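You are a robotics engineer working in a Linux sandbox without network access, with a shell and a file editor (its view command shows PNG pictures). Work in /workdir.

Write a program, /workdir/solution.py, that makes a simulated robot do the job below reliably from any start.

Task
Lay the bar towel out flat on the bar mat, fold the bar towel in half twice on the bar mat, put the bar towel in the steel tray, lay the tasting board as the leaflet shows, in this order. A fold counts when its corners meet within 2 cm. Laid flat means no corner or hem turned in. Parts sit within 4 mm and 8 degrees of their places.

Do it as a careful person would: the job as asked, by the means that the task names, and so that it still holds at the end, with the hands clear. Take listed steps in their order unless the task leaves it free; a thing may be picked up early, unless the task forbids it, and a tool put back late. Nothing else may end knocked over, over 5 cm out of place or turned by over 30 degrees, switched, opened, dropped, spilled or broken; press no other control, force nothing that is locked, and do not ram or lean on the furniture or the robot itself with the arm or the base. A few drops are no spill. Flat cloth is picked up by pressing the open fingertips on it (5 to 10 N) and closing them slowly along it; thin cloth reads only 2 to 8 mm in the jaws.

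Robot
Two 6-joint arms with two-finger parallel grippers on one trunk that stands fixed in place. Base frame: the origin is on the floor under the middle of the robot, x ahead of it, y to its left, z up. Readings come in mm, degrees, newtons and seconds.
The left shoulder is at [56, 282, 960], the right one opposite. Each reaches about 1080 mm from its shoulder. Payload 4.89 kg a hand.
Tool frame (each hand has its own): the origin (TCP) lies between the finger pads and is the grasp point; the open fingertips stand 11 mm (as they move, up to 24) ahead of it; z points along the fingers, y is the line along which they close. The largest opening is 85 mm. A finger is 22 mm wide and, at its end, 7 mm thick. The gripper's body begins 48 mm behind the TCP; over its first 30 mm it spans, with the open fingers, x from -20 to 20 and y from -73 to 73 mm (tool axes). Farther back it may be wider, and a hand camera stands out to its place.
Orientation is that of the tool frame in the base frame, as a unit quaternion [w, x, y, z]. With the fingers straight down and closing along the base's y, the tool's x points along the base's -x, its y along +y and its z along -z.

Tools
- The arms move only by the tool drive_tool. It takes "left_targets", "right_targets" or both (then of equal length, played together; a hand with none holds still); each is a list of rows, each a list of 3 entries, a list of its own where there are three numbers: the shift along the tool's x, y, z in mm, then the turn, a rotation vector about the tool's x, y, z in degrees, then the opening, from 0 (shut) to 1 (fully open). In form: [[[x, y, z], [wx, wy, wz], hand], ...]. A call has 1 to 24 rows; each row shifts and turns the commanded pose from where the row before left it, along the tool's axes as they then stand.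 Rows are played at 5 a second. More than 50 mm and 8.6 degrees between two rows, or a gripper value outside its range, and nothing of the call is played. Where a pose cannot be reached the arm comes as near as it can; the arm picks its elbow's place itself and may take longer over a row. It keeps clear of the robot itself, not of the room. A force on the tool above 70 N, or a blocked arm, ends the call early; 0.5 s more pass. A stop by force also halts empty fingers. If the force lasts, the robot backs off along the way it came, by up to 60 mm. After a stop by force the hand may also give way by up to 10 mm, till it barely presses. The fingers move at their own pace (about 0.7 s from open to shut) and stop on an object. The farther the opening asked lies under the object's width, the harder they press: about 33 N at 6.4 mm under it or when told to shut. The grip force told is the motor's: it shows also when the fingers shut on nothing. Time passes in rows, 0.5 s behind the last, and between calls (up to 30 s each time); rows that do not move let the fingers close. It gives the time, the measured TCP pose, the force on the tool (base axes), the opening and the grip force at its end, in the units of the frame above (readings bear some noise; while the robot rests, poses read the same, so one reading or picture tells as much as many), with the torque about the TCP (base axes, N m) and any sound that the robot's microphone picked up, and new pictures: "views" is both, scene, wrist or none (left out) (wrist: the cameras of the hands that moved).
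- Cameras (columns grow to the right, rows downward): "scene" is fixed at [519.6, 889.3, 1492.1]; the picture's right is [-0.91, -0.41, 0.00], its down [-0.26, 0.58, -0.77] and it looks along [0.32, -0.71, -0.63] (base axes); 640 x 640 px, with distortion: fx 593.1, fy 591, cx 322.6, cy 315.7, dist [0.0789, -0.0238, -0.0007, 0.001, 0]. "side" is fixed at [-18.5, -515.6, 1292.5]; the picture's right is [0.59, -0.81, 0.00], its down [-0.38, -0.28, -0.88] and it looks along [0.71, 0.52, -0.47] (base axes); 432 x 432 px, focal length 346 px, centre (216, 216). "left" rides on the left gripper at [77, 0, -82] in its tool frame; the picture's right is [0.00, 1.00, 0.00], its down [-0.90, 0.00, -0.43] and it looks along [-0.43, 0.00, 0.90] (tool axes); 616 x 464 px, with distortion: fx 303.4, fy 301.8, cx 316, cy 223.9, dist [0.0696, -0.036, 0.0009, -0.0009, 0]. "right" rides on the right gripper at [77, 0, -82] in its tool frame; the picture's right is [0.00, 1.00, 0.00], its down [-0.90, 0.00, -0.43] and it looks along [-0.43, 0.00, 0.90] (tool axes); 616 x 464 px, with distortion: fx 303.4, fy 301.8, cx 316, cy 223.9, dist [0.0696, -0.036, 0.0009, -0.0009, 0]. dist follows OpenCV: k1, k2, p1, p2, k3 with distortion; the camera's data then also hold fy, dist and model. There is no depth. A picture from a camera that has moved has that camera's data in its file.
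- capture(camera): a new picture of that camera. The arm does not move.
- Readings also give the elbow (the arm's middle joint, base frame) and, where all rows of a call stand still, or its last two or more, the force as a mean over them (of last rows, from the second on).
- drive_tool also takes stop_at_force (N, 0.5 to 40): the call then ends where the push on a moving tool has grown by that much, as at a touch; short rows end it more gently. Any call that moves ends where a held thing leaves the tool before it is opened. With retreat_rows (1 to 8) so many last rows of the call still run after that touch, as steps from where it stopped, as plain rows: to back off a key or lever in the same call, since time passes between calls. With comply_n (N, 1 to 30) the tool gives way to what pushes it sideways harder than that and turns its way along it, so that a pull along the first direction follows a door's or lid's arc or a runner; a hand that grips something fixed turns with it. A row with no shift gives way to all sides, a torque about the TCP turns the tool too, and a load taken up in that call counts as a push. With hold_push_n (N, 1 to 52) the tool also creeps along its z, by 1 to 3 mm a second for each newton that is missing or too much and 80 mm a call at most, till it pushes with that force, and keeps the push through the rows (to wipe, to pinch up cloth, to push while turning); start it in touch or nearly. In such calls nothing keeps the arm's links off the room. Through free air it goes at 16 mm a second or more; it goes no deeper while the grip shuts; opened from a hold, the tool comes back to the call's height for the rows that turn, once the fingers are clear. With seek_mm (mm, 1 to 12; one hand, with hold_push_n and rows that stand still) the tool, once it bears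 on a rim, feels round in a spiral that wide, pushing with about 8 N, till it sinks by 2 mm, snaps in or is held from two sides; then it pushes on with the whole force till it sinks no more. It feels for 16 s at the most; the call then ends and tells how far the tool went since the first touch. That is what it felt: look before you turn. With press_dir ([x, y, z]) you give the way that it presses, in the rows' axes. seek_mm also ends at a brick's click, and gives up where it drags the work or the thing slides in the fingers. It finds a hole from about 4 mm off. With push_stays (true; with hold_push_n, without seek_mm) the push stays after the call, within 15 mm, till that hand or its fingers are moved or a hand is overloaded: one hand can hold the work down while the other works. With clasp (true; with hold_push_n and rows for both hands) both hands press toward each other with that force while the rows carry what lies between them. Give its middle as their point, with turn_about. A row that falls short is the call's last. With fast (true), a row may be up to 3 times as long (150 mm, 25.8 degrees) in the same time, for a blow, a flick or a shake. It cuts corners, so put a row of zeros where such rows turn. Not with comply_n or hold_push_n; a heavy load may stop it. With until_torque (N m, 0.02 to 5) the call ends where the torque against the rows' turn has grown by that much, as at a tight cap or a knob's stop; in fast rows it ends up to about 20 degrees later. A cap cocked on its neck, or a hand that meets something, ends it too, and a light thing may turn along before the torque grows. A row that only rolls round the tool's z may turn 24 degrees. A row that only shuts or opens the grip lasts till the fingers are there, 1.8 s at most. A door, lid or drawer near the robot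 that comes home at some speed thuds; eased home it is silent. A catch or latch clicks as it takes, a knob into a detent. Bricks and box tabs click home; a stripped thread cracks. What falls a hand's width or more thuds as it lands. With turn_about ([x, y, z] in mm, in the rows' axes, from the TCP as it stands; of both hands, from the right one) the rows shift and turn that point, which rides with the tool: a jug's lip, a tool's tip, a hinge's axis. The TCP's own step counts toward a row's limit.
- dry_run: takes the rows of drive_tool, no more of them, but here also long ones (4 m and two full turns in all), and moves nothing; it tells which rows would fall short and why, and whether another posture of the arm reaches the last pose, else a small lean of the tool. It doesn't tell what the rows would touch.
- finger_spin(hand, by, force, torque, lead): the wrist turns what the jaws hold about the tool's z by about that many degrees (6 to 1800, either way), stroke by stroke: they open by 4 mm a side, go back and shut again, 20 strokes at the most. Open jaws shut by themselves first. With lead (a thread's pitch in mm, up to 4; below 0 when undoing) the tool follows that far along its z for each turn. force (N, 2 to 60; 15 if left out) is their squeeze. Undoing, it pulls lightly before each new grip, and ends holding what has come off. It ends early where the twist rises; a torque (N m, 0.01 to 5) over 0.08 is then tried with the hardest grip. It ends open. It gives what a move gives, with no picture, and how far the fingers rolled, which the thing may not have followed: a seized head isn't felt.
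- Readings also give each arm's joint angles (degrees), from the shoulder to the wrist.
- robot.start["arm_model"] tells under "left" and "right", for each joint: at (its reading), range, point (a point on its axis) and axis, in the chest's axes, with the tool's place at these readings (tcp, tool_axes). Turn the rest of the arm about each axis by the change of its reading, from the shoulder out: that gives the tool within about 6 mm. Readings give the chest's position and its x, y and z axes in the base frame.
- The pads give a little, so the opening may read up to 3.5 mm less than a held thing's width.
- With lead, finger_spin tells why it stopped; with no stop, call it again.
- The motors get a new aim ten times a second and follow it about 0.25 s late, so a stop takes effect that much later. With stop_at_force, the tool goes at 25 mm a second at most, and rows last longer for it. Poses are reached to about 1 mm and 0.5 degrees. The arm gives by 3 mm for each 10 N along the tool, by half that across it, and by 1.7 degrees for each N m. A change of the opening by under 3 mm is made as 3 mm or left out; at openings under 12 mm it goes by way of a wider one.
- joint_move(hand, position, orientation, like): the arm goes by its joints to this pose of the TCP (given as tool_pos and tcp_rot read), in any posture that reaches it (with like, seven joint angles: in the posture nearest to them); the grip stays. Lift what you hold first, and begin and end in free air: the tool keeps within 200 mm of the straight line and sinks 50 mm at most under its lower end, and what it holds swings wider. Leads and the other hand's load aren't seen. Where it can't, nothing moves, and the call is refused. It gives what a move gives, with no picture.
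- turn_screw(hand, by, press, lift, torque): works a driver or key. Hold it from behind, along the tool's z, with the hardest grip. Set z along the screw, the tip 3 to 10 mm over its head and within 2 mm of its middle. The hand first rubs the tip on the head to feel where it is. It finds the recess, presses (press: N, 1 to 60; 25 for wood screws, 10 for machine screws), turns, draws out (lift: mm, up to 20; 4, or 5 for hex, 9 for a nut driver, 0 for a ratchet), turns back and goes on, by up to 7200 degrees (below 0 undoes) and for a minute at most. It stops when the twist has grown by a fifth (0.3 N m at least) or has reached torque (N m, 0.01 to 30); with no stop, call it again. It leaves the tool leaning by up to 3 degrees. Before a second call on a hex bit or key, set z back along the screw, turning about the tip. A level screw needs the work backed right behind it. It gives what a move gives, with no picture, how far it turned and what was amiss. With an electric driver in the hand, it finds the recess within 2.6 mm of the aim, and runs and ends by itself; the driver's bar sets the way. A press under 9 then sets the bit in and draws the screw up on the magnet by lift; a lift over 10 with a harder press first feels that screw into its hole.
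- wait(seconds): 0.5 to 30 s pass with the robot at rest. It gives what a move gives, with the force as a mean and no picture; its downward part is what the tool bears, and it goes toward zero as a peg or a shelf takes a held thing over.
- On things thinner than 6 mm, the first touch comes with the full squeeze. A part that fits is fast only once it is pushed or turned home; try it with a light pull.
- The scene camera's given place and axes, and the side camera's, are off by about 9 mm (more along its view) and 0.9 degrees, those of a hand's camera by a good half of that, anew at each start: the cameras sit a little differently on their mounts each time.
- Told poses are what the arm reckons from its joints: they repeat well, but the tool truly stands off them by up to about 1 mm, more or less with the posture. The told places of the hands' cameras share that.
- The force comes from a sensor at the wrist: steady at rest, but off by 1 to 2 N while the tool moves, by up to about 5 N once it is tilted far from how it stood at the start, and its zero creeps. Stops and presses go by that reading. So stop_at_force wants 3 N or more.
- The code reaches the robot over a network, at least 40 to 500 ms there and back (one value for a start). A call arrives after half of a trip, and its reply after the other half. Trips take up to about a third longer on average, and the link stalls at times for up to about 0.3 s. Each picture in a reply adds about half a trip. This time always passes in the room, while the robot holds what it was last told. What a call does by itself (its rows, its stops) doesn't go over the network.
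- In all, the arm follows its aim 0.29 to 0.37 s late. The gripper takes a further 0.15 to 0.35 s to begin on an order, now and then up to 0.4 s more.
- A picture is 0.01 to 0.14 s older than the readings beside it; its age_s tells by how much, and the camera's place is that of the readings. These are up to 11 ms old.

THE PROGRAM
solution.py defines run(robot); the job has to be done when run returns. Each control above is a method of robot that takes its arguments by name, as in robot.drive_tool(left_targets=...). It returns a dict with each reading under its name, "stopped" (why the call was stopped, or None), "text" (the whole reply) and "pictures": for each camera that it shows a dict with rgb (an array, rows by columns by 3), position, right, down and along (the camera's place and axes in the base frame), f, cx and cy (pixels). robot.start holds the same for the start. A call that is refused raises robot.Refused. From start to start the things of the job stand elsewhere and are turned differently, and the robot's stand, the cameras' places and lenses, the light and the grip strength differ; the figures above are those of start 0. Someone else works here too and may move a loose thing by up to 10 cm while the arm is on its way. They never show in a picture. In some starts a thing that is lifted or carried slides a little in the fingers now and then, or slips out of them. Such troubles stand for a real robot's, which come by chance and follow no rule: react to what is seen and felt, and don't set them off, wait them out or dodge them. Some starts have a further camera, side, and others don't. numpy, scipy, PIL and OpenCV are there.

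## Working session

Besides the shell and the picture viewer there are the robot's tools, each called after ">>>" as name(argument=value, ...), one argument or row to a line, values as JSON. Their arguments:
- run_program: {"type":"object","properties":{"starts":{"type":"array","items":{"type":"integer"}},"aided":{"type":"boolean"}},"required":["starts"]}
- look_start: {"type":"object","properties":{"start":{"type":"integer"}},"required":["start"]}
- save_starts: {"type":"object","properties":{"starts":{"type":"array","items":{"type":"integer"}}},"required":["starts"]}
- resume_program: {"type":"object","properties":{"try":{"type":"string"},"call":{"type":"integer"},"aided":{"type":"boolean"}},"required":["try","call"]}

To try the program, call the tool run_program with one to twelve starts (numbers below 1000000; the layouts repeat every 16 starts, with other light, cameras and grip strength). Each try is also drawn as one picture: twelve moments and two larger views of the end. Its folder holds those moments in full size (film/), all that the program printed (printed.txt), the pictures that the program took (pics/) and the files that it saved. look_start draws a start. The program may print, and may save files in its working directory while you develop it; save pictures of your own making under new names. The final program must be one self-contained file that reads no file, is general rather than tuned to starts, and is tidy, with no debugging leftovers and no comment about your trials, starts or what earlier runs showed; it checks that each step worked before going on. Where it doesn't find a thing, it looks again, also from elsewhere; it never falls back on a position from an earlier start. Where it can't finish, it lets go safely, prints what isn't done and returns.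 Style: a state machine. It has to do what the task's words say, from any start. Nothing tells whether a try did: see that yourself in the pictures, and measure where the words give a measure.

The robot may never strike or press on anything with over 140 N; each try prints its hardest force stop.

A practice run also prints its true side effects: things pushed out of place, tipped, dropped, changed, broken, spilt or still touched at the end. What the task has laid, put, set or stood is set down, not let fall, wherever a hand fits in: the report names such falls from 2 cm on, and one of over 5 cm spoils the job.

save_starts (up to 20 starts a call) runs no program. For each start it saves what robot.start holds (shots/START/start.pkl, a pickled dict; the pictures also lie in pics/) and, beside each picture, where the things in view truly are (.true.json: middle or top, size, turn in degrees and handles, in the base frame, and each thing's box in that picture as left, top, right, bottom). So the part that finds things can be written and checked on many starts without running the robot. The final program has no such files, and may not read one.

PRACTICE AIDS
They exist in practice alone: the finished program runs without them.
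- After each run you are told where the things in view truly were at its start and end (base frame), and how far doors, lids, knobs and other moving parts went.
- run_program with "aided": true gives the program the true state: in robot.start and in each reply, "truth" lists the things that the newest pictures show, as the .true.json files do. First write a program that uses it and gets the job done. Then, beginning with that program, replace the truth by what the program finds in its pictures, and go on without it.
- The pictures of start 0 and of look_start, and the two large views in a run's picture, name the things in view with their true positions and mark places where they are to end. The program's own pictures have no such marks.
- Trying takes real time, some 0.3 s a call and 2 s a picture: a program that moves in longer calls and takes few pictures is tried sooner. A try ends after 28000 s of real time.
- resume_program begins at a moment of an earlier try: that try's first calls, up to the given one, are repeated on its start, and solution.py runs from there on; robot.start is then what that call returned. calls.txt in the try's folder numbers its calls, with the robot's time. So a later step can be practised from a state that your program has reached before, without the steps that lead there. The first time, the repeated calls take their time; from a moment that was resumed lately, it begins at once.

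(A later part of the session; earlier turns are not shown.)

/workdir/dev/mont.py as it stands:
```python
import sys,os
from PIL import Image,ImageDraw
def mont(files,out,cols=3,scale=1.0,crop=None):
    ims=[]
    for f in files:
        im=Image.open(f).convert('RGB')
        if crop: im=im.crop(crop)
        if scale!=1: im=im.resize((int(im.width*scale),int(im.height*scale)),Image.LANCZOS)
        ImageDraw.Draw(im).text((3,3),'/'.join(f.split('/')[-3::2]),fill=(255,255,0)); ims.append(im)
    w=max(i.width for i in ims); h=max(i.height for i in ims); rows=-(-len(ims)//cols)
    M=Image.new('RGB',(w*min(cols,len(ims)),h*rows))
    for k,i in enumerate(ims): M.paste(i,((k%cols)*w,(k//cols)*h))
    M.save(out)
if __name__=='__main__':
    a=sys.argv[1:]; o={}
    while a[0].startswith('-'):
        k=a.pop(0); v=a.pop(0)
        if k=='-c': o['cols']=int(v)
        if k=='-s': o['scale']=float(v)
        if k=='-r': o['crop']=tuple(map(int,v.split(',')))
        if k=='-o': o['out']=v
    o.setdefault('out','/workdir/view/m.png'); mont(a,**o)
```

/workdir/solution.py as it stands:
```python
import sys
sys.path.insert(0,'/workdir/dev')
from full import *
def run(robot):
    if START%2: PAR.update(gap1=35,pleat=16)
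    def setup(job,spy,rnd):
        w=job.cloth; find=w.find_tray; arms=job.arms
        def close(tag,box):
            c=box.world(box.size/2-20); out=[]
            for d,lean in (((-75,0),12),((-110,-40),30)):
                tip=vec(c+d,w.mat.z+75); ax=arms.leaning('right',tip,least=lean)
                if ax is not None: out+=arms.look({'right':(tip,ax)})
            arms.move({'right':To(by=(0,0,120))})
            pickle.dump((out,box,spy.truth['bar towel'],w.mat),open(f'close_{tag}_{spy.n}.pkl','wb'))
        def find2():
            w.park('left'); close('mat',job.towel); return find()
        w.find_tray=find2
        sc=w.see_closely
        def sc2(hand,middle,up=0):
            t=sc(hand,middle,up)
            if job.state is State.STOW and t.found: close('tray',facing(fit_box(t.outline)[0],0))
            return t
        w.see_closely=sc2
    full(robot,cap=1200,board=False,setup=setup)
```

```bash
cd /workdir; cat src/g_flatten.py src/k_job.py src/d_towel_sight.py; cat dev/harness.py
```

```text
# ---------------------------------------------------------------- laying the towel flat

PINCH_GAP = 43.0        # the fingers' opening as they come down on cloth
PINCH_DEPTH = 30.0      # a pinch lies this far within the edge that it lifts
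PINCH_INSET = 13.0      # and this far within the side
DRAW = 70.0


def lies_flat(towel):
    """Whether the outline is the towel's full rectangle, with every corner there and no fold within."""
    box, share = fit_box(towel.outline)
    gaps = [np.linalg.norm(towel.outline - corner, axis=1).min() for corner in box.corners()]
    note('flat?', round(share, 2), np.round(gaps), box.size, round(float(box.outside(towel.outline).min()), 1),
         round(float(np.percentile(towel.creases[towel.depth > 6], 99.8)), 3))
    return (share > 0.8 and max(gaps) < 8.5 and box.outside(towel.outline).min() > -8
            and (np.abs(np.sort(box.size) - np.sort(TOWEL_SIZE)) < 8).all())


def fullness(span):
    """Near one if a span is that of one of the towel's sides."""
    return math.exp(-(np.abs(TOWEL_SIZE - span).min() / 14) ** 2)


def edges_to_lift(towel, longest):
    """Pairs of points by which to lift the towel, the most promising first.

    Best are bare corners at the ends of a full edge. Without any, the two ends of the `longest` line bring some out.
    """
    ring = towel.outline[::5]
    a, b = np.unravel_index(np.linalg.norm(ring[:, None] - ring, axis=2).argmax(), (len(ring),) * 2)
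    edges = [(longest, ring[a], ring[b])]
    for corner, way in itertools.product(towel.corners, (1, -1)):
        trust = (corner.clean + 0.01) ** 0.5
        end, clean = towel.edge_end(corner, way)
        span = length(end - corner.point)
        if span > 140 and clean <= corner.clean:
            whole = fullness(span) * (0.25 + clean ** 0.5)
            edges.append((trust * (0.4 + span / TOWEL_SIZE[0] + whole), corner.point, end))
        for other in towel.corners:
            line = other.tip - corner.point
            if 130 < length(line) < 330 and unit(line) @ corner.sides[way < 0] > 0.85 and length(other.tip - end) > 30:
                edges.append((trust * (0.3 + 0.6 * length(line) / TOWEL_SIZE[0]), corner.point, other.tip))
    return sorted(edges, key=lambda edge: -edge[0])


def pinch_place(towel, nominal, along, inward):
    """The place nearest to the nominal one at which both open fingertips bear on the cloth."""
    shifts = np.array(sorted(itertools.product(range(0, 90, 2), range(-60, 62, 2)), key=length))
    places = nominal + shifts @ np.array([along, inward])
    fingers = [towel.inside(places + a * along + b * inward * (PINCH_GAP / 2 + 2)) for a in (-4, 8) for b in (-1, 1)]
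    return places[(np.min(fingers, 0) > 2).argmax()]


class Flattening(Hands):
    def stance_on(self, a, b, inward):
        """A stance with a hand at each of two points, if possible with the cloth behind it; or None."""
        ahead = heading(-inward)
        for angle in (ahead, wrap(ahead + 180)):
            flips = [(0, 0)] if abs(angle) < 60 else [(0, 180) if angle > 0 else (180, 0), (0, 0)]
            for flip in flips if abs(angle) < 110 else ():
                stance = self.eased(Stance((a + b) / 2, angle, length(b - a), flip=flip), 110)
                if stance and self.eased(stance.but(middle=self.mat.middle, angle=self.mat.angle, up=40)):
                    return stance
        return None

    def fetch(self, towel, tries):
        """Lift the towel near a corner with one hand and draw it out across the mat."""
        arms, mat = self.arms, self.mat
        hand = "left" if mat.local(towel.middle)[1] > 0 else "right"
        side = SIDE[hand]
        towel = self.see_closely(hand, towel.middle)
        if not towel.found:
            return
        tips = [corner.tip for corner in sorted(towel.corners, key=lambda corner: -corner.clean)] + [towel.middle]
        tip = tips[tries % len(tips)]
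        yaw = heading(tip - arms.shoulder[hand][:2])
        along = toward(yaw) * math.copysign(1, toward(yaw) @ (towel.middle - tip))
        place = pinch_place(towel, tip + along * PINCH_INSET, along, left_of(along))
        axes = arms.leaning(hand, vec(place, mat.z + 90), yaw)
        if axes is None or not arms.move({hand: [To(vec(place, mat.z + 90), axes, PINCH_GAP), To()]}):
            return
        arms.move({hand: To(vec(place, mat.z + 8), step=25)})
        arms.move({hand: [To(rows=6), To(gap=14, rows=5)]}, hold_push_n=7)
        if not self.clamp([hand]):
            note('MISS fetch')
            return self.let_go([hand])
        high = over_mat(mat, -40, -side * 130, 410)
        if not arms.move({hand: [To(by=(0, 0, 150), step=30),
                                 To(over_mat(mat, 0, side * 170, 350), hand_axes(mat.angle, 15)),
                                 To(high, hand_axes(mat.angle, 30, mat.angle - side * 40)), To(rows=3),
                                 To(over_mat(mat, -20, side * 50, 150), hand_axes(mat.angle), step=28),
                                 To(over_mat(mat, -20, side * 165, 8), step=28)]}):
            note('LOST fetch')
            return self.put_down()
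        self.let_go([hand])

    def spread(self, towel, a, b):
        """Lift the towel by the edge between two points, stretch it and draw it over the mat.

        Gives the way that it was drawn (1 is away from the robot), 0 if it slipped, None if the edge is out of reach.
        """
        arms, mat = self.arms, self.mat
        along = unit(b - a)
        inward = left_of(along) * math.copysign(1, left_of(along) @ (towel.middle - a))
        a, b = (pinch_place(towel, end + sign * along * PAR['inset'] + inward * PINCH_DEPTH, sign * along, inward)
                for end, sign in ((a, 1), (b, -1)))
        stance = length(b - a) > 105 and self.stance_on(a, b, inward)
        if not stance:
            return None
        way = -1 if toward(stance.angle) @ inward > 0 else 1
        note('pair', a, b, way)
        if not self.pinch(stance, PINCH_GAP):
            note('MISS')
            self.let_go()
            return 0
        lifted = stance.but(up=110, span=stance.span - 4)
        hanging = Stance(mat.world((-way * 50 - 20, -15)), mat.angle, lifted.span, 310, flip=stance.flip)
        if not self.carry(self.at(lifted, step=30), *(self.near(lifted.blend(hanging, k / 3)) for k in (1, 2, 3))):
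            note('LOST lift')
            self.put_down()
            return 0
        self.both({hand: To(by=vec(mat.axes[1] * SIDE[hand] * (390 - lifted.span) / 2, 0), step=2.5) for hand in HANDS},
                  stop_at_force=3)
        span = length(arms.tip("left") - arms.tip("right")) - 6
        note('taut', stance.span, span + 6)
        depth = TOWEL_SIZE[0] if span < 265 else TOWEL_SIZE[1]
        ahead = way * min(depth / 2 + 25, mat.size[0] / 2 - 5) - max(0, 290 - depth)
        end = Stance(mat.world((ahead - way * PINCH_DEPTH, -20 if span < 320 else -10)), mat.angle, span,
                     flip=stance.flip)
        hang = depth - 2 * PINCH_DEPTH
        if not self.carry(self.near(end.but(-way * (hang + 60), up=hang + 45)), To(rows=3),
                          self.near(end.but(-way * (hang + 20), up=hang - 15), step=20),
                          self.near(end.but(-way * (hang / 2 + 30), up=hang / 2), step=25),
                          self.near(end.but(-way * 45, up=40), step=25),
                          self.near(end.but(way * 8, up=22), step=20), To(), self.near(end.but(up=6), rows=2)):
            note('LOST lay')
            self.put_down()
            return 0
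        self.both(To(gap=30, by=vec(way * mat.axes[0] * 12, 0), rows=3), To(rows=3))
        self.rise()
        return way

    def smooth(self, towel, way):
        """If the towel is open but for its hem, press two bare corners and draw them the given way. True if done."""
        mat = self.mat
        a, b = (max(towel.corners, key=lambda corner: mat.local(corner.tip) @ (way, side)) for side in (0.8, -0.8))
        span = length(a.point - b.point)
        room = mat.size[0] / 2 - 8 - max(way * mat.local(corner.point)[0] for corner in (a, b))
        if min(a.clean, b.clean) < 0.01 or fullness(span) < 0.3 or towel.area < 0.75 * TOWEL_SIZE.prod() or room < 30:
            return False
        start = Stance((a.point + b.point) / 2, wrap(heading(a.point - b.point) - 90), span - 24).but(-way * 4)
        far = self.eased(start.but(max(way, 0) * min(room, DRAW), up=60))
        if not far:
            return False
        start = start.but(splay=far.splay, tilt=far.tilt)
        self.stroke(start, start.but(way * min(room, DRAW), span=start.span + 10), force=6)
        return True

    def stroke(self, start, end, force):
        """Press the shut fingertips on the cloth and draw them from one stance to another."""
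        shifts = {hand: self.poses(end)[hand][0] - tip for hand, (tip, _) in self.poses(start).items()}
        if self.both(self.at(start.but(up=60), gap=0), To(), self.at(start.but(up=start.up + 5), step=25)):
            self.both(To(rows=3), {hand: To(by=shifts[hand], step=8) for hand in HANDS}, To(), hold_push_n=force)
        self.rise()

    def flatten(self):
        """Work the towel until it lies flat on the mat; gives its rectangle."""
        way, best, stalls, fetches, longest = 0, 0.0, 0, 0, 0.38
        for _ in range(100):
            towel = self.see()
            snapshot(towel)
            if not towel.found:
                raise Trouble("the bar towel was not found")
            if self.mat.outside(towel.outline).max() < 0 and lies_flat(towel):
                return fit_box(towel.outline)[0]
            if way and len(towel.corners) > 1 and self.smooth(towel, -way):
                way = 0
                continue
            if remedy(self, towel):
                way = 0
                continue
            stalls = 0 if towel.area > best + 4000 else stalls + 1
            best, way = max(best, towel.area), None
            nearly = towel.area > 0.75 * TOWEL_SIZE.prod()
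            if self.mat.outside(towel.middle) < -40 and stalls < (12 if nearly else 6):
                edges = edges_to_lift(towel, longest)
                if nearly:
                    edges.sort(key=lambda edge: -edge[0] * (0.5 if self.is_near(towel, *edge[1:]) else 1))
                note('edges', *[round(e[0], 2) for e in edges[:4]], 'stalls', stalls)
                skip = sum(edge[0] > 0.6 * edges[0][0] for edge in edges[1:1 + (0, 0, 1, 0, 2, 1)[stalls % 6]])
                for score, a, b in edges[skip:] + edges[:skip]:
                    way = self.spread(towel, a, b)
                    if way is not None:
                        longest = 0.02 if score == longest else 0.25
                        break
            if way is None:
                self.fetch(towel, fetches // 2)
                best, stalls, fetches, longest = 0.0, 0, fetches + 1, 0.38
        raise Trouble("the bar towel would not lie flat")

    def is_near(self, towel, a, b):
        """Whether the edge between two points is the one toward the robot."""
        return unit((a + b) / 2 - towel.middle) @ self.mat.axes[0] < -0.5




# ---------------------------------------------------------------- the job

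class State(Enum):
    SURVEY = "find the bar mat"
    FLATTEN = "lay the bar towel flat on the bar mat"
    FIRST_FOLD = "fold the bar towel in half"
    SECOND_FOLD = "fold the bar towel in half again"
    STOW = "put the bar towel in the steel tray"
    LEAFLET = "find the tasting board and read the leaflet"
    GLASSES = "seat the taster glasses"
    BLOCKS = "seat the name blocks"
    DONE = "done"


MOST_VISITS = 8


class Job:
    """The state machine. Each state's method does that step, looks whether it worked and gives the next state."""

    def __init__(self, robot):
        self.arms = Arms(robot)
        self.state = State.SURVEY
        self.visits = Counter()
        self.cloth = self.laying = self.towel = None

    def step(self):
        self.visits[self.state] += 1
        if self.visits[self.state] > MOST_VISITS:
            raise Trouble(f"too many tries to {self.state.value}")
        self.state = getattr(self, self.state.name.lower())()

    def survey(self):
        mat = survey(self.arms)
        self.cloth, self.laying = Folding(self.arms, mat), Laying(self.arms, mat)
        self.cloth.feel_table_edge()
        return State.FLATTEN

    def flatten(self):
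        self.towel = self.cloth.flatten()
        return State.FIRST_FOLD

    def first_fold(self):
        self.cloth.fold_first(self.towel)
        self.towel = neatly_folded(self.cloth.see(), HALVED, self.cloth.mat.angle)
        return State.SECOND_FOLD if self.towel else State.FLATTEN

    def second_fold(self):
        self.cloth.fold_second(self.towel)
        self.towel = neatly_folded(self.cloth.see(10), QUARTERED, self.cloth.mat.angle)
        return State.STOW if self.towel else State.FLATTEN

    def stow(self):
        tray = self.cloth.find_tray()
        self.cloth.stow(self.towel, tray, self.visits[State.STOW] - 1)
        stowed = neatly_folded(self.cloth.see_closely("right", tray.middle, 10), QUARTERED, tray.angle)
        if stowed and tray.outside(stowed.corners()).max() < 0:
            return State.LEAFLET
        self.towel = neatly_folded(self.cloth.see(10), QUARTERED, self.cloth.mat.angle)
        return State.STOW if self.towel and self.cloth.mat.outside(self.towel.corners()).max() < 0 else State.FLATTEN

    def leaflet(self):
        self.cloth.park("right")
        self.laying.find_board()
        self.laying.read_leaflet()
        return State.GLASSES

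    def glasses(self):
        self.laying.lay(GLASSES)
        return State.BLOCKS if self.laying.check_seats(GLASSES) else State.GLASSES

    def blocks(self):
        self.laying.lay(BLOCKS)
        return State.DONE if self.laying.check_seats(BLOCKS) else State.BLOCKS

    def clear_hands(self):
        """Set down whatever a hand still holds, open it and raise it."""
        arms = self.arms
        for hand in HANDS:
            if arms.holds(hand):
                arms.move({hand: To(by=(0, 0, -450), step=5)}, stop_at_force=4)
                arms.move({hand: [To(gap=min(arms.opening(hand) + 15, WIDEST)), To(rows=4)]})
            arms.move({hand: To(by=(0, 0, max(arms.shoulder[hand][2] + 50 - arms.tip(hand)[2], 0)))})


def run(robot):
    job = Job(robot)
    try:
        while job.state is not State.DONE:
            job.step()
        print("The job is done.")
    except (Trouble, robot.Refused) as trouble:
        steps = list(State)
        print(f"Stopped: {trouble}. Not done:", "; ".join(step.value for step in steps[steps.index(job.state):-1]))
    job.clear_hands()


# ---------------------------------------------------------------- seeing the towel

TOWEL_SIZE = vec(337, 256)


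@dataclass
class Corner:
    """A point of the towel's outline at which it turns outward."""
    point: np.ndarray       # where the two sides meet
    tip: np.ndarray         # the nearest point of the cloth
    sides: tuple            # the directions of the two sides, away from it
    index: int              # its place on the outline
    clean: float            # from 0 to 1: how much it looks like a bare, square corner of one layer


class Towel:
    """The towel seen from above: the green that all views agree on."""

    def __init__(self, views, middle, reach, z):
        plans = [Plan(view, middle, reach, z) for view in views]
        self.plan = plans[0]
        greens = [plan.rgb[..., 1] - (plan.rgb[..., 0] + plan.rgb[..., 2]) / 2 for plan in plans]
        agreed, seen = np.ones(self.plan.seen.shape, bool), np.zeros(self.plan.seen.shape, bool)
        for plan, green in zip(plans, greens):
            surely = opened(greenness(blur(plan.rgb, 1.5)) > 0.55, 4)
            level = blur(green * surely, 5) / np.maximum(blur(surely, 5), 1e-3)
            near = cv2.dilate(surely.astype(np.uint8), disc(8)) > 0
            agreed &= (near & (blur(green, 0.7) > 0.45 * level) & (greenness(blur(plan.rgb, 0.7)) > 0.1)) | surely | ~plan.seen
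            seen |= plan.seen
        outline = self.plan.outline(opened(agreed & seen, 1))
        self.found = outline is not None and cv2.contourArea(outline.astype(np.float32)) > 3000
        if not self.found:
            return
        self.mask = cv2.fillPoly(np.zeros(seen.shape, np.uint8), [(outline - self.plan.origin).round().astype(int)], 1)
        self.area = float(self.mask.sum())
        self.middle = self.plan.points[self.mask > 0].mean(0)
        self.whole = not (cv2.dilate(np.pad(self.mask, 1), disc(2)) > 0)[~np.pad(seen, 1)].any()
        self.depth = cv2.distanceTransform(self.mask, cv2.DIST_L2, 5)
        slopes = [np.hypot(*np.gradient(blur(np.log(plan.rgb[..., 1] + 8), 2))) * plan.seen for plan in plans]
        self.creases = np.max(slopes, 0) * (self.depth > 6)
        self.outline = self.resampled(outline)
        self.corners = self.find_corners()

    @staticmethod
    def resampled(outline):
        """The outline, smoothed, with a point every millimetre."""
        ring = gaussian_filter1d(outline, 1.2, axis=0, mode="wrap")
        ring = np.vstack([ring, ring[:1]])
        run = vec(0, np.cumsum(np.linalg.norm(np.diff(ring, axis=0), axis=1)))
        return np.column_stack([np.interp(np.arange(run[-1]), run, ring[:, axis]) for axis in (0, 1)])

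    def find_corners(self):
        ring = self.outline
        before, after = ring - np.roll(ring, 24, 0), np.roll(ring, -24, 0) - ring
        bend = wrap(np.degrees(np.arctan2(after[:, 1], after[:, 0]) - np.arctan2(before[:, 1], before[:, 0])))
        bend = gaussian_filter1d(bend, 2, mode="wrap")
        peaks = (bend > 38) & (bend >= np.max([np.roll(bend, k) for k in range(-22, 23)], 0))
        return [self.corner_at(i) for i in np.flatnonzero(peaks)]

    def corner_at(self, index):
        lines, crooked = [], 0.0
        for way in (1, -1):
            side = self.outline.take(index + way * np.arange(16, 60), 0, mode="wrap")
            direction = np.linalg.svd(side - side.mean(0))[2][0]
            direction *= np.sign(direction @ (side[-1] - side[0]))
            lines.append((side.mean(0), direction))
            crooked = max(crooked, float(np.std((side - side.mean(0)) @ left_of(direction))))
        (a, u), (b, v) = lines
        angle = (heading(v) - heading(u)) % 360
        tip = point = self.outline[index]
        if 45 < angle < 135:
            meeting = a + u * np.linalg.solve(np.column_stack([u, -v]), b - a)[0]
            if length(meeting - tip) < 25:
                point = meeting
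                tip = self.outline[np.linalg.norm(self.outline - point, axis=1).argmin()]
        near = (np.linalg.norm(self.plan.points - tip, axis=2) < 55) & (self.depth > 6)
        creased = np.percentile(self.creases[near], 95) if near.any() else 1.0
        flaws = vec((angle - 90) / 18, crooked / 1.5, length(point - tip) / 9, creased / 0.022)
        return Corner(point, tip, (u, v), index, float(np.exp(-flaws @ flaws / 2)))

    def edge_end(self, corner, way):
        """Where the straight edge ends that leaves a corner counter-clockwise (way 1) or clockwise (-1)."""
        run = self.outline.take(corner.index + way * np.arange(10, TOWEL_SIZE[0] + 30, dtype=int), 0, mode="wrap")
        run = run - corner.point
        count = 30
        while count < len(run) and np.abs(run[10:count] @ left_of(unit(run[count]))).max() < 4 + count / 40:
            count += 1
        end = corner.point + run[count - 1]
        other = min(self.corners, key=lambda other: length(other.tip - end))
        if other is not corner and length(other.tip - end) < 30:
            return other.point, other.clean
        return corner.point + run[max(count - 30, 0)], 0.0

    def inside(self, points):
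        """How far within the outline the points lie."""
        return self.plan.at(self.depth, points)


import sys,os,time,pickle,random,traceback
import numpy as np, cv2
import main
from main import *
from data import show,px,label
from PIL import Image
np.set_printoptions(precision=0,suppress=True,linewidth=200)
LOG=open('log.txt','a'); CALLS=open('spy.txt','a'); T0=time.time()
START=int(os.getcwd().split('start')[-1].split('_')[0])
def log(*a): print(*a,file=LOG,flush=True)
class Spy:
    "logs replies and keeps the newest truth"
    def __init__(s,robot): s._r=robot; s.start=robot.start; s.Refused=robot.Refused; s.truth={}; s.t=0; s.n=0; s.last=robot.start; s._take(robot.start)
    def _take(s,r):
        if isinstance(r.get('truth'),list):
            for t in r['truth']: s.truth[t['name']]=t
        if 'left_tool_pos' in r: s.last=r
        s.t=r.get('time',s.t)
    def __getattr__(s,k):
        f=getattr(s._r,k)
        def call(**kw):
            r=f(**kw); s.n+=1; s._take(r)
            ex=[l for l in r['text'].split('\n') if l and not l.startswith(('stops so far','hardest press','time','left_','right_','chest','left joints','right joints')) and 'as was asked' not in l]
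            if k!='capture': print(s.n,f"{s.t:.1f}",k,*[f"{h[0]} {np.array(r[h+'_tool_pos'])} o{r[h+'_opening']:.1f} g{r[h+'_grip_force']:.0f} f{np.array(r[h+'_ft_force'])}" for h in HANDS],r['stopped'] or '',file=CALLS,flush=True)
            if ex and k!='capture': log(f'   !! {s.n}',' | '.join(ex)[:260])
            return r
        return call
    def towel(s):
        t=s.truth.get('bar towel')
        return '' if not t else ' '.join('(%d %d %d)'%tuple(c) for c in t['own_corners'])+f" open {t['lies_open']} top {t['top_z']:.0f}"
    def note(s,*a):
        r=s.last
        log(f'{s.t:.0f}s #{s.n}',*[round(x,1) if isinstance(x,float) else x for x in a],f"o {r['left_opening']:.1f} {r['right_opening']:.1f}")
def draw(t,title='',truth=None,gain=1.3,crop=None):
    im=show(t.plan,gain=gain)
    if t.found:
        for c in t.corners:
            cv2.circle(im,px(t.plan,c.point),3,(255,0,255),1); q=px(t.plan,c.tip); label(im,f'{c.clean:.2f}',(q[0]-15,q[1]-6),(255,255,255),0.5)
    if truth:
        for c in truth['own_corners']: cv2.circle(im,px(t.plan,c),2,(255,0,0),-1)
    if crop is not None:
        q=px(t.plan,crop); im=np.ascontiguousarray(im[max(q[1]-200,0):q[1]+200,max(q[0]-240,0):q[0]+240])
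    return label(im,title,(3,15),s=0.55)
N=[0]
def snap(spy,t,title,crop=(795,-10)):
    Image.fromarray(draw(t,f'{START} {N[0]} {title}',spy.truth.get('bar towel'),crop=crop)).save(f'top{N[0]:02d}.png'); 
    log(f'== {N[0]} {title} t{spy.t:.0f} #{spy.n} real{time.time()-T0:.0f}',spy.towel()); N[0]+=1
def begin(robot):
    spy=Spy(robot); main.note=spy.note
    return spy
def resumed(robot,cal):
    if 'arm_model' not in robot.start: robot.start['arm_model']=pickle.load(open('/workdir/shots/0/start.pkl','rb'))['arm_model']
    spy=begin(robot); arms=Arms(spy)
    mat,arms.mounts,arms.balance=pickle.load(open(cal,'rb'))
    return spy,arms,mat
def facing(box,angle):
    "the same box, its first side the one nearest to this heading"
    k=round(wrap(angle-box.angle)/90)
    return Box(box.middle,wrap(box.angle+90*k),box.size[::-1] if k%2 else box.size,box.z)

def variant():
    "pops the first line of the queue"
    L=open('/workdir/dev/queue.txt').read().strip().split('\n')
    open('/workdir/dev/queue.txt','w').write('\n'.join(L[1:] or L[:1])+'\n')
    log('VARIANT',L[0]); return eval('dict('+L[0]+')')
def spread(spy):
    c=np.array(spy.truth['bar towel']['own_corners'])[:,:2]
    return round(max(length(a-b) for a in c for b in c))
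def spread3(spy):
    c=np.array(spy.truth['bar towel']['own_corners'])
    return round(max(length(a-b) for a in c for b in c))
def peeker(spy):
    def peek(t=None):
        ims=[]
        for h in HANDS:
            im=Image.fromarray(np.clip(spy.capture(camera=h)['pictures'][h]['rgb']*1.3,0,255).astype(np.uint8)).crop((116,160,516,460))
            ims.append(np.array(im.rotate(90 if h=='left' else -90,expand=True)))
        Image.fromarray(np.hstack(ims)).save(f'peek{spy.n:03d}.png')
        log('peek',spy.towel())
    return peek
def snapper(spy,w):
    def sn(title,tray=False):
        if tray: w.arms.move({'left':To(vec(600,100,1000),hand_axes())})
        t=w.see() if not tray else w.see_closely('right',vec(725,-375))
        snap(spy,t,title,crop=(735,-10) if not tray else (725,-375))
        if not t.found: return
        box,share=fit_box(t.outline); box=facing(box,0)
        log(box.middle,round(box.angle,1),box.size,round(share,2),np.ptp(box.local(t.outline),axis=0),'SPREAD',spread(spy),spread3(spy)); return box
    return sn
def rel(spy,order=None):
    c=np.array(spy.truth['bar towel']['own_corners'])
    if 'order' not in vars(spy): spy.order=np.argsort(c[:,2])
    c=c[spy.order]; return f"{c[0][:2]} "+' '.join('%d,%d'%tuple(x) for x in (c[1:]-c[0])[:,:2])+f" top {spy.truth['bar towel']['top_z']:.0f}"
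def side_look(spy,w,point,hand='left',yaw=-90,up=14,back=95,lean=40):
    "a low view of a point"
    tip=vec(point[:2]-back*toward(yaw),w.mat.z+up)
    w.arms.move({hand:To(tip+(0,0,120),hand_axes(yaw,lean),85)})
    v=w.arms.look({hand:(tip,hand_axes(yaw,lean))})[0]; u=v.project(vec(point[:2],w.mat.z+8)).astype(int)
    Image.fromarray(np.clip(v.rgb*1.3,0,255).astype(np.uint8)).crop((u[0]-150,u[1]-100,u[0]+150,u[1]+100)).rotate(180).resize((600,400),Image.BICUBIC).save(f'peek{spy.n:03d}.png')
    w.arms.move({hand:To(by=(0,0,120))})
```

```bash
cd /workdir; nproc; cat dev/stages.py; python3 dev/stages.py 058; for s in 132 133 138 143; do grep -E "STATE|END" runs/058_start$s/log.txt | tr '\n' ';'; echo; done; cat runs/057_start120/solution.py; cat dev/see.sh
```

```text
2
import sys,re,glob,numpy as np
for d in sorted(glob.glob(f'/workdir/runs/{sys.argv[1]}_*')):
    L=open(d+'/log.txt').read().split('\n'); out=[]; on=False; order=None; prev=None
    for l in L:
        c=np.array([tuple(map(int,m)) for m in re.findall(r'\((\d+) (-?\d+) (\d+)\)',l)])
        if len(c)!=4:
            if on and ' grip ' in l: out.append('g'+l.split()[3].split('.')[0])
            if on and l.startswith('STATE') and 'STOW' not in l: on=False; print(d[-3:],' '.join(out)); out=[]
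            continue
        if 'FIRST_FOLD' in l: near=np.argsort(c[:,0]); order=sorted(near[2:],key=lambda i:c[i,2])+sorted(near[:2],key=lambda i:-c[i,2])
        if 'SECOND_FOLD' in l: on=True
        if on:
            r=(c[order][1:]-c[order][0])[:,:2]; s='['+' '.join('%d,%d'%tuple(x) for x in r)+']'
            out.append(s if prev is None or np.abs(r-prev).max()>1 or l.startswith('==') else '"'); prev=r
132 [11,-1 -3,-8 1,0] g16 g26 " g19 g19 g19 " [11,-1 -9,-8 2,4] g18 " [9,-2 -11,-7 -12,13] [9,-2 -12,-7 -13,12]
133 [4,-2 10,-7 9,-9] g20 g20 g20 " g16 g16 g16 [4,-1 11,-6 9,-7] [4,-1 11,-5 10,-5] g16 g20 " [4,1 10,-4 7,-4] [4,1 10,-4 8,-4]
134 [-1,-4 -1,-1 -4,-4] g31 [1,-3 1,0 -1,-3] [1,-3 1,0 -2,-3] g31 [1,-3 1,0 0,-3] [1,-3 1,0 -1,-3] g31 " [1,-3 2,0 -1,-3]
134 [13,-4 13,-1 0,4] g38 " g39 g38 g39 [13,-3 13,-1 -3,5] [13,-3 13,-1 -6,7] g27 " [9,-4 12,-3 -9,9] [9,-4 12,-3 -9,9] [9,-4 12,-3 -9,9]
135 [5,1 8,-4 6,-9] g17 g18 [5,1 9,-3 8,-7] [4,1 8,-3 6,-7] g17 g18 [4,1 9,-3 8,-6] [4,1 8,-3 5,-6] g16 g17 g17 [5,2 9,-2 8,-5] [4,2 9,-2 7,-5]
137 [4,5 2,4 -3,5] g31 [4,5 2,4 0,5] g31 [1,9 -15,15 -18,16] [1,9 -12,15 -13,17] g24 " [-18,23 -23,24 -24,26] [-17,22 -21,23 -23,25] [-17,22 -21,23 -23,25]
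138 [2,2 2,-1 -3,3] g25 " [2,2 1,-1 -6,3] g22 [2,2 2,0 -4,3] [2,2 2,0 -5,3] g30 " g20 [3,1 3,-2 -2,1] " g30 " [9,0 10,-6 1,2] [9,0 9,-6 0,2]
139 [4,-1 5,-8 5,-9] g11 g31 " g31 g31 g31 [4,-1 3,-5 0,-5] [4,-1 -4,-3 -6,-2] g32 " [4,0 -6,2 -7,3] [4,0 -7,2 -9,3]
141 [18,-8 26,-11 15,-5] g24 " g25 [19,-7 26,-9 11,-2] [18,-7 23,-5 6,0] g16 g2 g2 " [12,-3 18,-5 2,-7] [14,-3 20,-5 4,-5]
142 [5,0 1,0 -2,-1] g44 " g32 g32 g32 [5,0 -3,3 -7,4] [5,0 -8,7 -12,8] g44 " [2,3 -13,10 -16,12] [2,3 -12,9 -16,11]
143 [1,-5 5,-7 2,-2] g19 " [1,-5 5,-6 2,-1] g26 " g16 g25 [5,-5 9,-5 4,-1] [6,-5 8,-4 1,1] g26 " [5,-2 8,-4 0,2] [6,-2 8,-4 1,1]
STATE FLATTEN t29 #11 real31;STATE FIRST_FOLD t289 #90 real623;STATE SECOND_FOLD t324 #98 real698;STATE STOW t356 #108 real781;STATE LEAFLET t452 #144 real1057;END 453.9 1059;
STATE FLATTEN t36 #12 real34;STATE FIRST_FOLD t483 #140 real990;STATE SECOND_FOLD t511 #147 real1062;STATE STOW t545 #157 real1142;STATE LEAFLET t657 #196 real1395;END 659.8 1397;
STATE FLATTEN t28 #11 real39;STATE FIRST_FOLD t286 #87 real647;STATE SECOND_FOLD t312 #94 real704;STATE STOW t343 #104 real784;STATE STOW t389 #122 real851;STATE STOW t436 #140 real917;STATE LEAFLET t533 #172 real1166;END 535.0 1167;
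STATE FLATTEN t30 #11 real38;STATE FIRST_FOLD t277 #87 real588;STATE SECOND_FOLD t311 #95 real660;STATE STOW t351 #106 real754;STATE STOW t395 #124 real812;STATE LEAFLET t485 #157 real1038;END 486.8 1040;
import sys
sys.path.insert(0,'/workdir/dev')
from harness import *
def run(robot):
    spy,arms,mat=resumed(robot,'/workdir/runs/045_start120/cal.pkl')
    w=Folding(arms,mat); w.table_edge=float(open('/workdir/runs/045_start120/log.txt').read().split('edge ')[1].split()[0])
    PAR.update(variant())
    pk=peeker(spy); sn=snapper(spy,w)
    def peek(t=None): pk(); log('  ',spy.n,spy.towel(),arms.tip('left'),arms.opening('left'),arms.opening('right'))
    box=sn('fold1')
    both=w.both
    def slow(*st,**k):
        if len(st)==6 and isinstance(st[0],To) and st[0].gap==20:
            both(*st[:4]); peek(); both(st[4]); peek(); return both(st[5])
        return both(*st,**k)
    w.both=slow
    w.fold_second(box); box=sn('fold2'); log(rel(spy))
    main.snapshot=peek; log(w.stow(box,Box(vec(725,-375),0,vec(184,234),744))); sn('tray',True); log(rel(spy))
cd /workdir; d=$(ls -d runs/*/ | tail -1); grep -v ^peek $d/log.txt | sed -E 's/; the commanded.*//' | cut -c1-170; [ -n "$1" ] && cat $d/spy.txt | cut -c1-130; ls $d/peek* >/dev/null 2>&1 && python3 dev/mont.py -c 3 -s 1 $(ls $d/peek* $d/top0[1-9].png 2>/dev/null); date
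```

```bash
cd /workdir; sed -n '/SECOND_FOLD t/,$p' runs/058_start134/log.txt | sed -E 's/; the commanded.*//' | cut -c1-150 | head -60; grep -n "STATE STOW" runs/058_start13[45]/log.txt; sed -n '/STATE STOW/,$p' runs/058_start135/log.txt | cut -c1-150 | head -24
```

```text
STATE SECOND_FOLD t191 #55 real358
191s #55 depth 24.9 o 85.3 85.3
   at 59 (572 63 767) (812 62 748) (821 65 745) (573 59 763) open 0.5 top 767
   !! 60 stopped in row 8 (right hand): the held thing left the tool
210s #61 grip 38.9 38.4 o 2.4 2.4
   at 61 (570 62 759) (812 62 748) (821 65 745) (570 57 758) open 0.5 top 761
217s #63 laid [788.  45. 758.] o 2.4 2.4
   at 63 (797 62 776) (820 60 747) (821 65 745) (797 57 780) open 0.25 top 780
226s #65 NEAT? [755. -17.] 0.4 [124. 165.] 95 [126. 171.] [5. 1. 2. 1.] o 85.3 82.9
== 6 SECOND_FOLD t226 #65 real446 (820 64 748) (820 61 747) (821 65 745) (817 61 750) open 0.25 top 762
SPREAD 6 8
STATE STOW t226 #65 real446
242s #72 tray [722.7, -374.2, 739.5, 0.0] 89 o 85.3 82.9
260s #78 grip 31.8 o 85.3 0.0
   at 78 (822 65 748) (822 62 746) (821 65 745) (820 62 750) open 0.25 top 773
277s #83 NEAT? [758. -17.] 0.3 [122. 165.] 90 [127. 168.] [4. 1. 2. 2.] o 84.8 85.3
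== 7 STOW t277 #83 real509 (822 65 748) (822 62 746) (821 65 745) (819 62 750) open 0.25 top 763
SPREAD 4 6
STATE STOW t277 #83 real509
292s #90 tray [722.6, -374.3, 739.5, -0.1] 85 o 84.8 85.3
312s #96 grip 31.3 o 84.8 0.0
   at 96 (822 65 747) (822 62 746) (821 65 745) (821 62 750) open 0.23 top 792
328s #101 NEAT? [758. -16.] 0.1 [122. 165.] 86 [128. 168.] [4. 0. 2. 2.] o 85.3 85.3
== 8 STOW t328 #101 real571 (822 65 748) (822 62 746) (821 65 745) (820 62 750) open 0.25 top 767
SPREAD 4 6
STATE STOW t328 #101 real571
343s #108 tray [722.3, -374.2, 739.5, 0.0] 86 o 85.3 85.3
364s #114 grip 31.6 o 85.3 0.0
   at 114 (823 65 747) (822 62 746) (821 65 745) (821 62 749) open 0.22 top 789
380s #119 NEAT? [763. -16.] -0.3 [113. 164.] 79 [128. 167.] [4. 1. 2. 2.] o 85.3 85.3
== 9 STOW t380 #119 real638 (823 65 747) (822 62 746) (821 65 745) (820 62 749) open 0.25 top 774
SPREAD 4 5
STATE FLATTEN t380 #119 real638
== 10  t382 #120 real641 (823 65 747) (822 62 746) (821 65 745) (820 62 749) open 0.25 top 774
382s #120 flat? 0.8 [3. 1. 5. 2.] [115. 168.] -6.4 0.0 o 85.3 85.3
382s #120 edges 0.8 0.5 0.4 0.4 stalls 0 o 85.3 85.3
382s #120 pair [793. -81.] [794.  41.] 1 o 85.3 85.3
398s #123 grip 18.8 17.8 o 2.7 2.4
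401s #124 grip 18.9 39.1 o 2.7 1.9
405s #126 taut 121.8 119.1 o 2.7 1.9
   !! 130 left hand out of reach, approached as far as the arm can: row 4 (row 4: joint 3 at its end (1 is at the shoulder); short by 11.0 mm and 0.0 
   !! 131 left hand out of reach, approached as far as the arm can: row 3 (row 3: joint 3 at its end (1 is at the shoulder); short by 40.0 mm and 0.0 
== 11  t424 #132 real759 (811 -82 745) (707 -50 745) (746 52 746) (976 50 745) open 0.51 top 772
424s #132 edges 1.2 0.6 0.6 0.5 stalls 0 o 85.3 84.8
424s #132 pair [755.   6.] [939. -69.] 1 o 85.3 84.8
440s #135 grip 18.5 39.7 o 2.4 4.1
447s #137 taut 198.7 216.9 o 2.4 3.2
== 12  t463 #142 real893 (806 -163 745) (746 -72 745) (968 99 747) (866 -124 752) open 0.47 top 783
463s #142 edges 0.9 0.8 0.7 0.7 stalls 1 o 85.3 85.3
463s #142 pair [782. -81.] [925.   5.] -1 o 85.3 85.3
485s #145 grip 16.6 38.7 o 2.4 2.4
488s #146 grip 38.8 39.0 o 1.9 2.4
494s #148 taut 166.9 179.2 o 1.9 1.9
== 13  t510 #153 real1033 (826 -167 746) (621 -140 745) (751 104 745) (854 86 745) open 0.67 top 787
510s #153 flat? 0.6 [ 8. 38. 10.  2.] [214. 272.] -27.1 0.1 o 85.3 85.3
510s #153 edges 1.4 0.8 0.8 0.6 stalls 0 o 85.3 85.3
510s #153 pair [ 800. -141.] [819.  77.] 1 o 85.3 85.3
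522s #156 grip 38.8 38.5 o 2.4 2.4
527s #158 taut 219.0 239.5 o 2.4 2.4
== 14  t544 #163 real1118 (982 -150 745) (748 -170 745) (751 160 747) (988 115 745) open 0.85 top 775
runs/058_start134/log.txt:37:STATE STOW t226 #65 real446
runs/058_start134/log.txt:44:STATE STOW t277 #83 real509
runs/058_start134/log.txt:51:STATE STOW t328 #101 real571
runs/058_start134/log.txt:103:STATE STOW t627 #184 real1294
runs/058_start135/log.txt:62:STATE STOW t394 #110 real797
runs/058_start135/log.txt:70:STATE STOW t447 #129 real870
runs/058_start135/log.txt:78:STATE STOW t500 #148 real945
STATE STOW t394 #110 real797
409s #117 tray [725.3, -375.3, 739.6, -0.2] 84 o 84.0 85.2
428s #123 grip 17.8 o 84.0 0.0
431s #124 grip 18.0 o 84.0 0.0
   at 124 (825 55 751) (817 62 745) (822 63 747) (826 59 750) open 0.23 top 779
447s #129 NEAT? [763. -21.] -0.3 [124. 164.] 94 [128. 170.] [4. 1. 1. 1.] o 85.2 84.8
== 12 STOW t447 #129 real870 (823 55 752) (817 62 745) (821 63 747) (825 59 751) open 0.26 top 765
SPREAD 9 12
STATE STOW t447 #129 real870
462s #136 tray [725.0, -375.6, 739.6, -0.3] 80 o 85.2 84.8
481s #142 grip 17.4 o 85.2 0.0
484s #143 grip 18.3 o 85.2 0.0
   at 143 (825 56 751) (817 62 745) (821 63 747) (826 59 750) open 0.22 top 782
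500s #148 NEAT? [764. -21.] 0.1 [122. 165.] 91 [126. 170.] [3. 0. 0. 1.] o 84.8 85.2
== 13 STOW t500 #148 real945 (822 56 752) (817 62 745) (821 63 747) (825 59 751) open 0.25 top 768
SPREAD 9 10
STATE STOW t500 #148 real945
515s #155 tray [725.3, -375.3, 739.6, -0.1] 82 o 84.8 85.2
534s #161 grip 16.2 o 84.8 0.0
537s #162 grip 17.9 o 84.8 0.0
540s #163 grip 17.3 o 84.8 0.0
   at 164 (825 58 751) (817 63 745) (822 65 747) (826 61 750) open 0.21 top 780
558s #169 NEAT? [771. -21.] 1.0 [114. 164.] 86 [126. 167.] [3. 0. 3. 2.] o 85.2 85.2
== 14 STOW t558 #169 real1038 (824 58 752) (817 63 745) (821 65 747) (826 61 750) open 0.24 top 774
```

```bash
cd /workdir; n=$(grep -m1 "STATE STOW" runs/058_start134/log.txt | sed -E 's/.*#([0-9]+).*/\1/'); awk -v n=$n '$1>n && $1<n+22' runs/058_start134/spy.txt | cut -c1-140; echo; n=$(grep -m1 "STATE STOW" runs/058_start142/log.txt | sed -E 's/.*#([0-9]+).*/\1/'); awk -v n=$n '$1>n && $1<n+34' runs/058_start142/spy.txt | cut -c1-140
```

```text
66 229.1 drive_tool l [ 598.  321. 1096.] o85.3 g0 f[ 1.  0. -0.] r [ 717. -151. 1137.] o82.9 g0 f[0. 0. 0.] 
67 231.9 drive_tool l [ 598.  321. 1096.] o85.3 g0 f[ 1. -0. -0.] r [717.  45. 842.] o82.9 g0 f[ 1. -0.  0.] 
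68 233.8 drive_tool l [ 599.  320. 1096.] o85.3 g0 f[1. 0. 0.] r [675.   6. 839.] o82.9 g0 f[1. 0. 0.] 
69 235.6 drive_tool l [ 599.  320. 1097.] o85.3 g0 f[ 1.  0. -0.] r [674.   7. 959.] o82.9 g0 f[ 1. -0.  0.] 
70 236.7 drive_tool l [ 598.  320. 1098.] o85.3 g0 f[ 1. -1. -0.] r [674.   7. 959.] o82.9 g0 f[1. 0. 0.] 
71 239.5 drive_tool l [ 597.  320. 1098.] o85.3 g0 f[ 0. -0.  0.] r [ 593. -323.  998.] o82.9 g0 f[0. 0. 0.] 
72 241.7 drive_tool l [ 597.  320. 1098.] o85.3 g0 f[ 0. -0. -0.] r [ 594. -444.  997.] o82.9 g0 f[0. 0. 0.] 
73 245.7 drive_tool l [591.  77. 876.] o85.3 g0 f[ 2.  0. -2.] r [ 594. -444.  997.] o82.9 g0 f[1. 0. 0.] 
74 250.2 drive_tool l [592.  77. 876.] o85.3 g0 f[ 1.  1. -2.] r [691. -32. 798.] o79.9 g0 f[ 1. -1.  2.] 
75 253.4 drive_tool l [592.  77. 876.] o85.3 g0 f[ 2.  1. -2.] r [715. -32. 798.] o79.9 g0 f[ 1. -1.  2.] 
76 255.5 drive_tool l [592.  77. 876.] o85.3 g0 f[ 2.  1. -2.] r [728. -32. 806.] o79.9 g0 f[ 1. -1.  2.] 
77 258.0 drive_tool l [592.  77. 876.] o85.3 g0 f[ 2.  1. -2.] r [700. -33. 781.] o6.8 g0 f[ 1. -1.  2.] 
78 260.4 drive_tool l [592.  77. 876.] o85.3 g0 f[ 2.  1. -2.] r [700. -33. 781.] o0.0 g32 f[ 1. -1.  2.] 
79 264.6 drive_tool l [562.  82. 966.] o22.4 g0 f[ 1.  0. -2.] r [671. -42. 871.] o21.9 g0 f[ 1. -1.  2.] 
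80 268.2 drive_tool l [ 597.  320. 1098.] o22.4 g0 f[ 1. -0.  0.] r [671. -42. 871.] o21.9 g0 f[ 1. -1.  2.] 
81 272.0 drive_tool l [ 597.  319. 1098.] o22.4 g0 f[ 1.  0. -0.] r [ 587. -314.  998.] o85.3 g0 f[1. 0. 0.] 
82 273.9 drive_tool l [ 598.  319. 1098.] o22.4 g0 f[ 1. -0. -0.] r [ 587. -434.  996.] o85.3 g0 f[1. 0. 0.] 
83 276.9 drive_tool l [ 717.  130. 1136.] o84.8 g0 f[ 1.  0. -0.] r [ 718. -149. 1136.] o85.3 g0 f[ 0. -0.  0.] 
84 279.9 drive_tool l [ 597.  321. 1098.] o84.8 g0 f[ 1. -0.  0.] r [ 718. -149. 1136.] o85.3 g0 f[ 1. -0.  0.] 
85 282.6 drive_tool l [ 597.  320. 1098.] o84.8 g0 f[ 1. -1.  0.] r [718.  45. 842.] o85.3 g0 f[ 0. -1.  1.] 
86 284.6 drive_tool l [ 597.  320. 1098.] o84.8 g0 f[ 1. -0. -0.] r [678.   6. 840.] o85.3 g0 f[ 1. -0.  0.] 

70 202.3 drive_tool l [ 599.  319. 1098.] o82.8 g0 f[-0. -1. -0.] r [ 717. -151. 1137.] o84.0 g0 f[-0.  1. -1.] 
71 204.7 drive_tool l [ 599.  319. 1097.] o82.8 g0 f[-0. -0. -0.] r [721.  41. 842.] o84.4 g0 f[ 1.  1. -1.] 
72 206.2 drive_tool l [ 599.  319. 1097.] o82.8 g0 f[-1. -0. -0.] r [680.   2. 840.] o84.4 g0 f[ 2.  2. -2.] 
73 207.5 drive_tool l [ 599.  319. 1097.] o82.8 g0 f[-0. -1. -0.] r [680.   1. 959.] o84.4 g0 f[ 2.  2. -1.] 
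74 208.3 drive_tool l [ 599.  320. 1097.] o82.8 g0 f[-1. -1. -0.] r [679.   2. 959.] o84.4 g0 f[ 1.  2. -2.] 
75 210.8 drive_tool l [ 598.  320. 1098.] o82.8 g0 f[-0. -0. -1.] r [ 593. -324.  998.] o84.4 g0 f[ 0.  1. -1.] 
76 212.2 drive_tool l [ 598.  320. 1098.] o82.8 g0 f[-0. -0. -0.] r [ 593. -445.  997.] o84.4 g0 f[ 1.  2. -1.] 
77 215.7 drive_tool l [593.  75. 878.] o82.8 g0 f[-1.  1.  1.] r [ 593. -445.  997.] o84.4 g0 f[ 0.  1. -1.] 
78 219.9 drive_tool l [593.  75. 878.] o82.8 g0 f[-2.  2.  1.] r [692. -35. 797.] o81.2 g0 f[ 4.  3. -2.] 
79 222.8 drive_tool l [593.  75. 878.] o82.8 g0 f[-2.  2.  0.] r [715. -35. 790.] o81.6 g1 f[1. 3. 1.] 
80 224.6 drive_tool l [593.  75. 878.] o82.8 g0 f[-2.  2.  1.] r [728. -35. 806.] o81.2 g0 f[ 4.  3. -2.] 
81 226.8 drive_tool l [593.  75. 878.] o82.8 g0 f[-2.  1.  1.] r [700. -35. 781.] o6.4 g0 f[ 4.  4. -1.] 
82 229.1 drive_tool l [593.  75. 878.] o82.8 g0 f[-2.  2.  1.] r [700. -35. 781.] o2.4 g44 f[ 4.  4. -2.] 
83 230.1 drive_tool l [593.  75. 878.] o82.8 g0 f[-2.  2.  1.] r [704. -34. 795.] o2.4 g45 f[ 3.  3. -2.] 
84 233.9 drive_tool l [735.  43. 794.] o82.8 g0 f[-2.  1.  0.] r [704. -34. 795.] o2.4 g44 f[ 3.  3. -2.] 
85 236.2 drive_tool l [707.  44. 769.] o12.0 g32 f[-0.  2.  3.] r [703. -34. 795.] o2.4 g45 f[ 2.  4. -3.] 
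86 238.0 drive_tool l [707.  44. 769.] o12.0 g32 f[-1.  1.  3.] r [703. -34. 795.] o2.4 g45 f[ 3.  5. -3.] 
87 239.8 drive_tool l [707.  44. 769.] o12.0 g33 f[-1.  1.  3.] r [703. -34. 795.] o2.4 g45 f[ 2.  4. -3.] 
88 241.7 drive_tool l [707.  44. 769.] o12.0 g32 f[-1.  1.  3.] r [703. -34. 795.] o2.4 g45 f[ 2.  5. -3.] 
89 243.5 drive_tool l [707.  44. 769.] o12.0 g32 f[-1.  1.  4.] r [703. -34. 795.] o2.4 g45 f[ 2.  5. -3.] 
90 246.2 drive_tool l [707.  44. 769.] o12.0 g32 f[-1.  2.  4.] r [654. -34. 805.] o30.4 g0 f[ 3.  3. -2.] 
91 247.6 drive_tool l [716.  44. 803.] o12.0 g32 f[-2.  2.  0.] r [629. -96. 894.] o30.4 g0 f[ 2.  2. -2.] 
92 252.4 drive_tool l [716.  44. 803.] o12.0 g32 f[-2.  2.  0.] r [733. -80. 793.] o80.4 g0 f[ 3.  4. -2.] 
93 254.7 drive_tool l [716.  44. 803.] o12.0 g32 f[-2. -0. -0.] r [705. -82. 768.] o5.6 g4 f[ 4.  5. -1.] 
94 256.9 drive_tool l [716.  44. 803.] o12.0 g32 f[-2. -1. -0.] r [705. -81. 769.] o3.2 g45 f[ 4.  6. -1.] 
95 262.4 drive_tool l [ 837. -278.  905.] o12.0 g33 f[-1. -0. -1.] r [ 835. -410.  906.] o3.2 g44 f[ 2.  4. -2.] 
96 267.4 drive_tool l [ 680. -312.  774.] o12.4 g33 f[-1.  0.  0.] r [ 680. -437.  773.] o3.2 g45 f[3. 2. 2.] 
97 271.6 drive_tool l [ 655. -312.  798.] o26.0 g0 f[-1.  0.  0.] r [ 655. -438.  797.] o25.6 g0 f[ 2.  2. -2.] 
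98 273.0 drive_tool l [ 655. -312.  898.] o26.0 g0 f[-1.  1. -0.] r [ 655. -438.  897.] o25.6 g0 f[ 2.  2. -2.] 
99 276.6 drive_tool l [ 596.  320. 1098.] o26.0 g0 f[-1. -1. -0.] r [ 656. -438.  897.] o25.6 g0 f[ 2.  2. -1.] 
100 279.9 drive_tool l [ 596.  320. 1097.] o26.0 g0 f[-1. -0.  1.] r [ 588. -316.  998.] o85.2 g0 f[ 1.  1. -0.] 
101 281.4 drive_tool l [ 596.  320. 1098.] o26.0 g0 f[-1. -0.  0.] r [ 588. -436.  997.] o85.2 g0 f[0. 2. 0.] 
102 283.3 drive_tool l [ 596.  320. 1097.] o26.0 g0 f[-1. -0.  0.] r [ 690. -318.  842.] o85.2 g0 f[ 0.  1. -0.] 
```

```bash
cd /workdir; cat > dev/scoops.py <<'E'
import re,glob,sys,numpy as np
for d in sorted(glob.glob(f'runs/{sys.argv[1]}_*')):
    R=[]
    for l in open(d+'/spy.txt'):
        m=re.findall(r'([lr]) \[(.*?)\] o(\S+) g(\S+) f\[(.*?)\]',l)
        if len(m)==2: R.append([(np.array(x[1].split(),float),float(x[2]),np.array(x[4].split(),float)) for x in m])
    for i in range(len(R)-6):
        p,o,f=R[i][1]
        if 78<o<83 and 795<p[2]<801 and abs(p[1]+33)<25 and R[i+2][1][0][2]>803 and R[i+1][1][0][2]<801:
            print(d[-3:],'z',p[2],R[i+1][1][0][2],'f',f,R[i+1][1][2],'open',R[i+3][1][1],R[i+4][1][1], 'then left',[r[0][1] for r in R[i+6:i+10]])
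E
python3 dev/scoops.py 058
```

```text
132 z 798.0 796.0 f [0. 0. 1.] [1. 0. 1.] open 6.2 2.7 then left [84.2, 80.3, 13.3, 13.3]
133 z 798.0 792.0 f [ 1. -1.  1.] [-1.  0.  2.] open 11.5 10.4 then left [85.1, 85.1, 85.1, 80.5]
134 z 798.0 798.0 f [ 1. -1.  2.] [ 1. -1.  2.] open 6.8 0.0 then left [22.4, 22.4, 22.4, 84.8]
134 z 796.0 796.0 f [ 1. -1.  2.] [ 1. -1.  2.] open 6.8 0.0 then left [22.4, 22.4, 22.4, 85.3]
134 z 797.0 796.0 f [ 1. -1.  2.] [ 0. -1.  2.] open 7.6 0.0 then left [22.4, 22.4, 22.4, 85.3]
135 z 799.0 798.0 f [-0.  0.  2.] [-1. -0.  2.] open 6.0 0.0 then left [22.3, 22.3, 22.3, 22.3]
135 z 797.0 797.0 f [-0.  0.  2.] [-1. -0.  2.] open 6.5 0.0 then left [84.8, 84.8, 22.1, 22.1]
137 z 799.0 790.0 f [-1.  3. -1.] [-4.  3.  2.] open 7.3 0.7 then left [80.5, 6.6, 5.2, 5.2]
139 z 797.0 796.0 f [ 0. -2.  2.] [-0. -2.  1.] open 7.8 2.8 then left [82.8, 80.0, 13.6, 12.7]
142 z 797.0 790.0 f [ 4.  3. -2.] [1. 3. 1.] open 6.4 2.4 then left [82.8, 12.0, 12.0, 12.0]
143 z 798.0 800.0 f [-0.  0.  3.] [-0.  1.  3.] open 6.5 0.0 then left [22.4, 22.4, 22.4, 85.2]
143 z 796.0 798.0 f [0. 2. 3.] [-1.  0.  4.] open 6.5 2.0 then left [80.4, 7.1, 4.8, 4.4]
```

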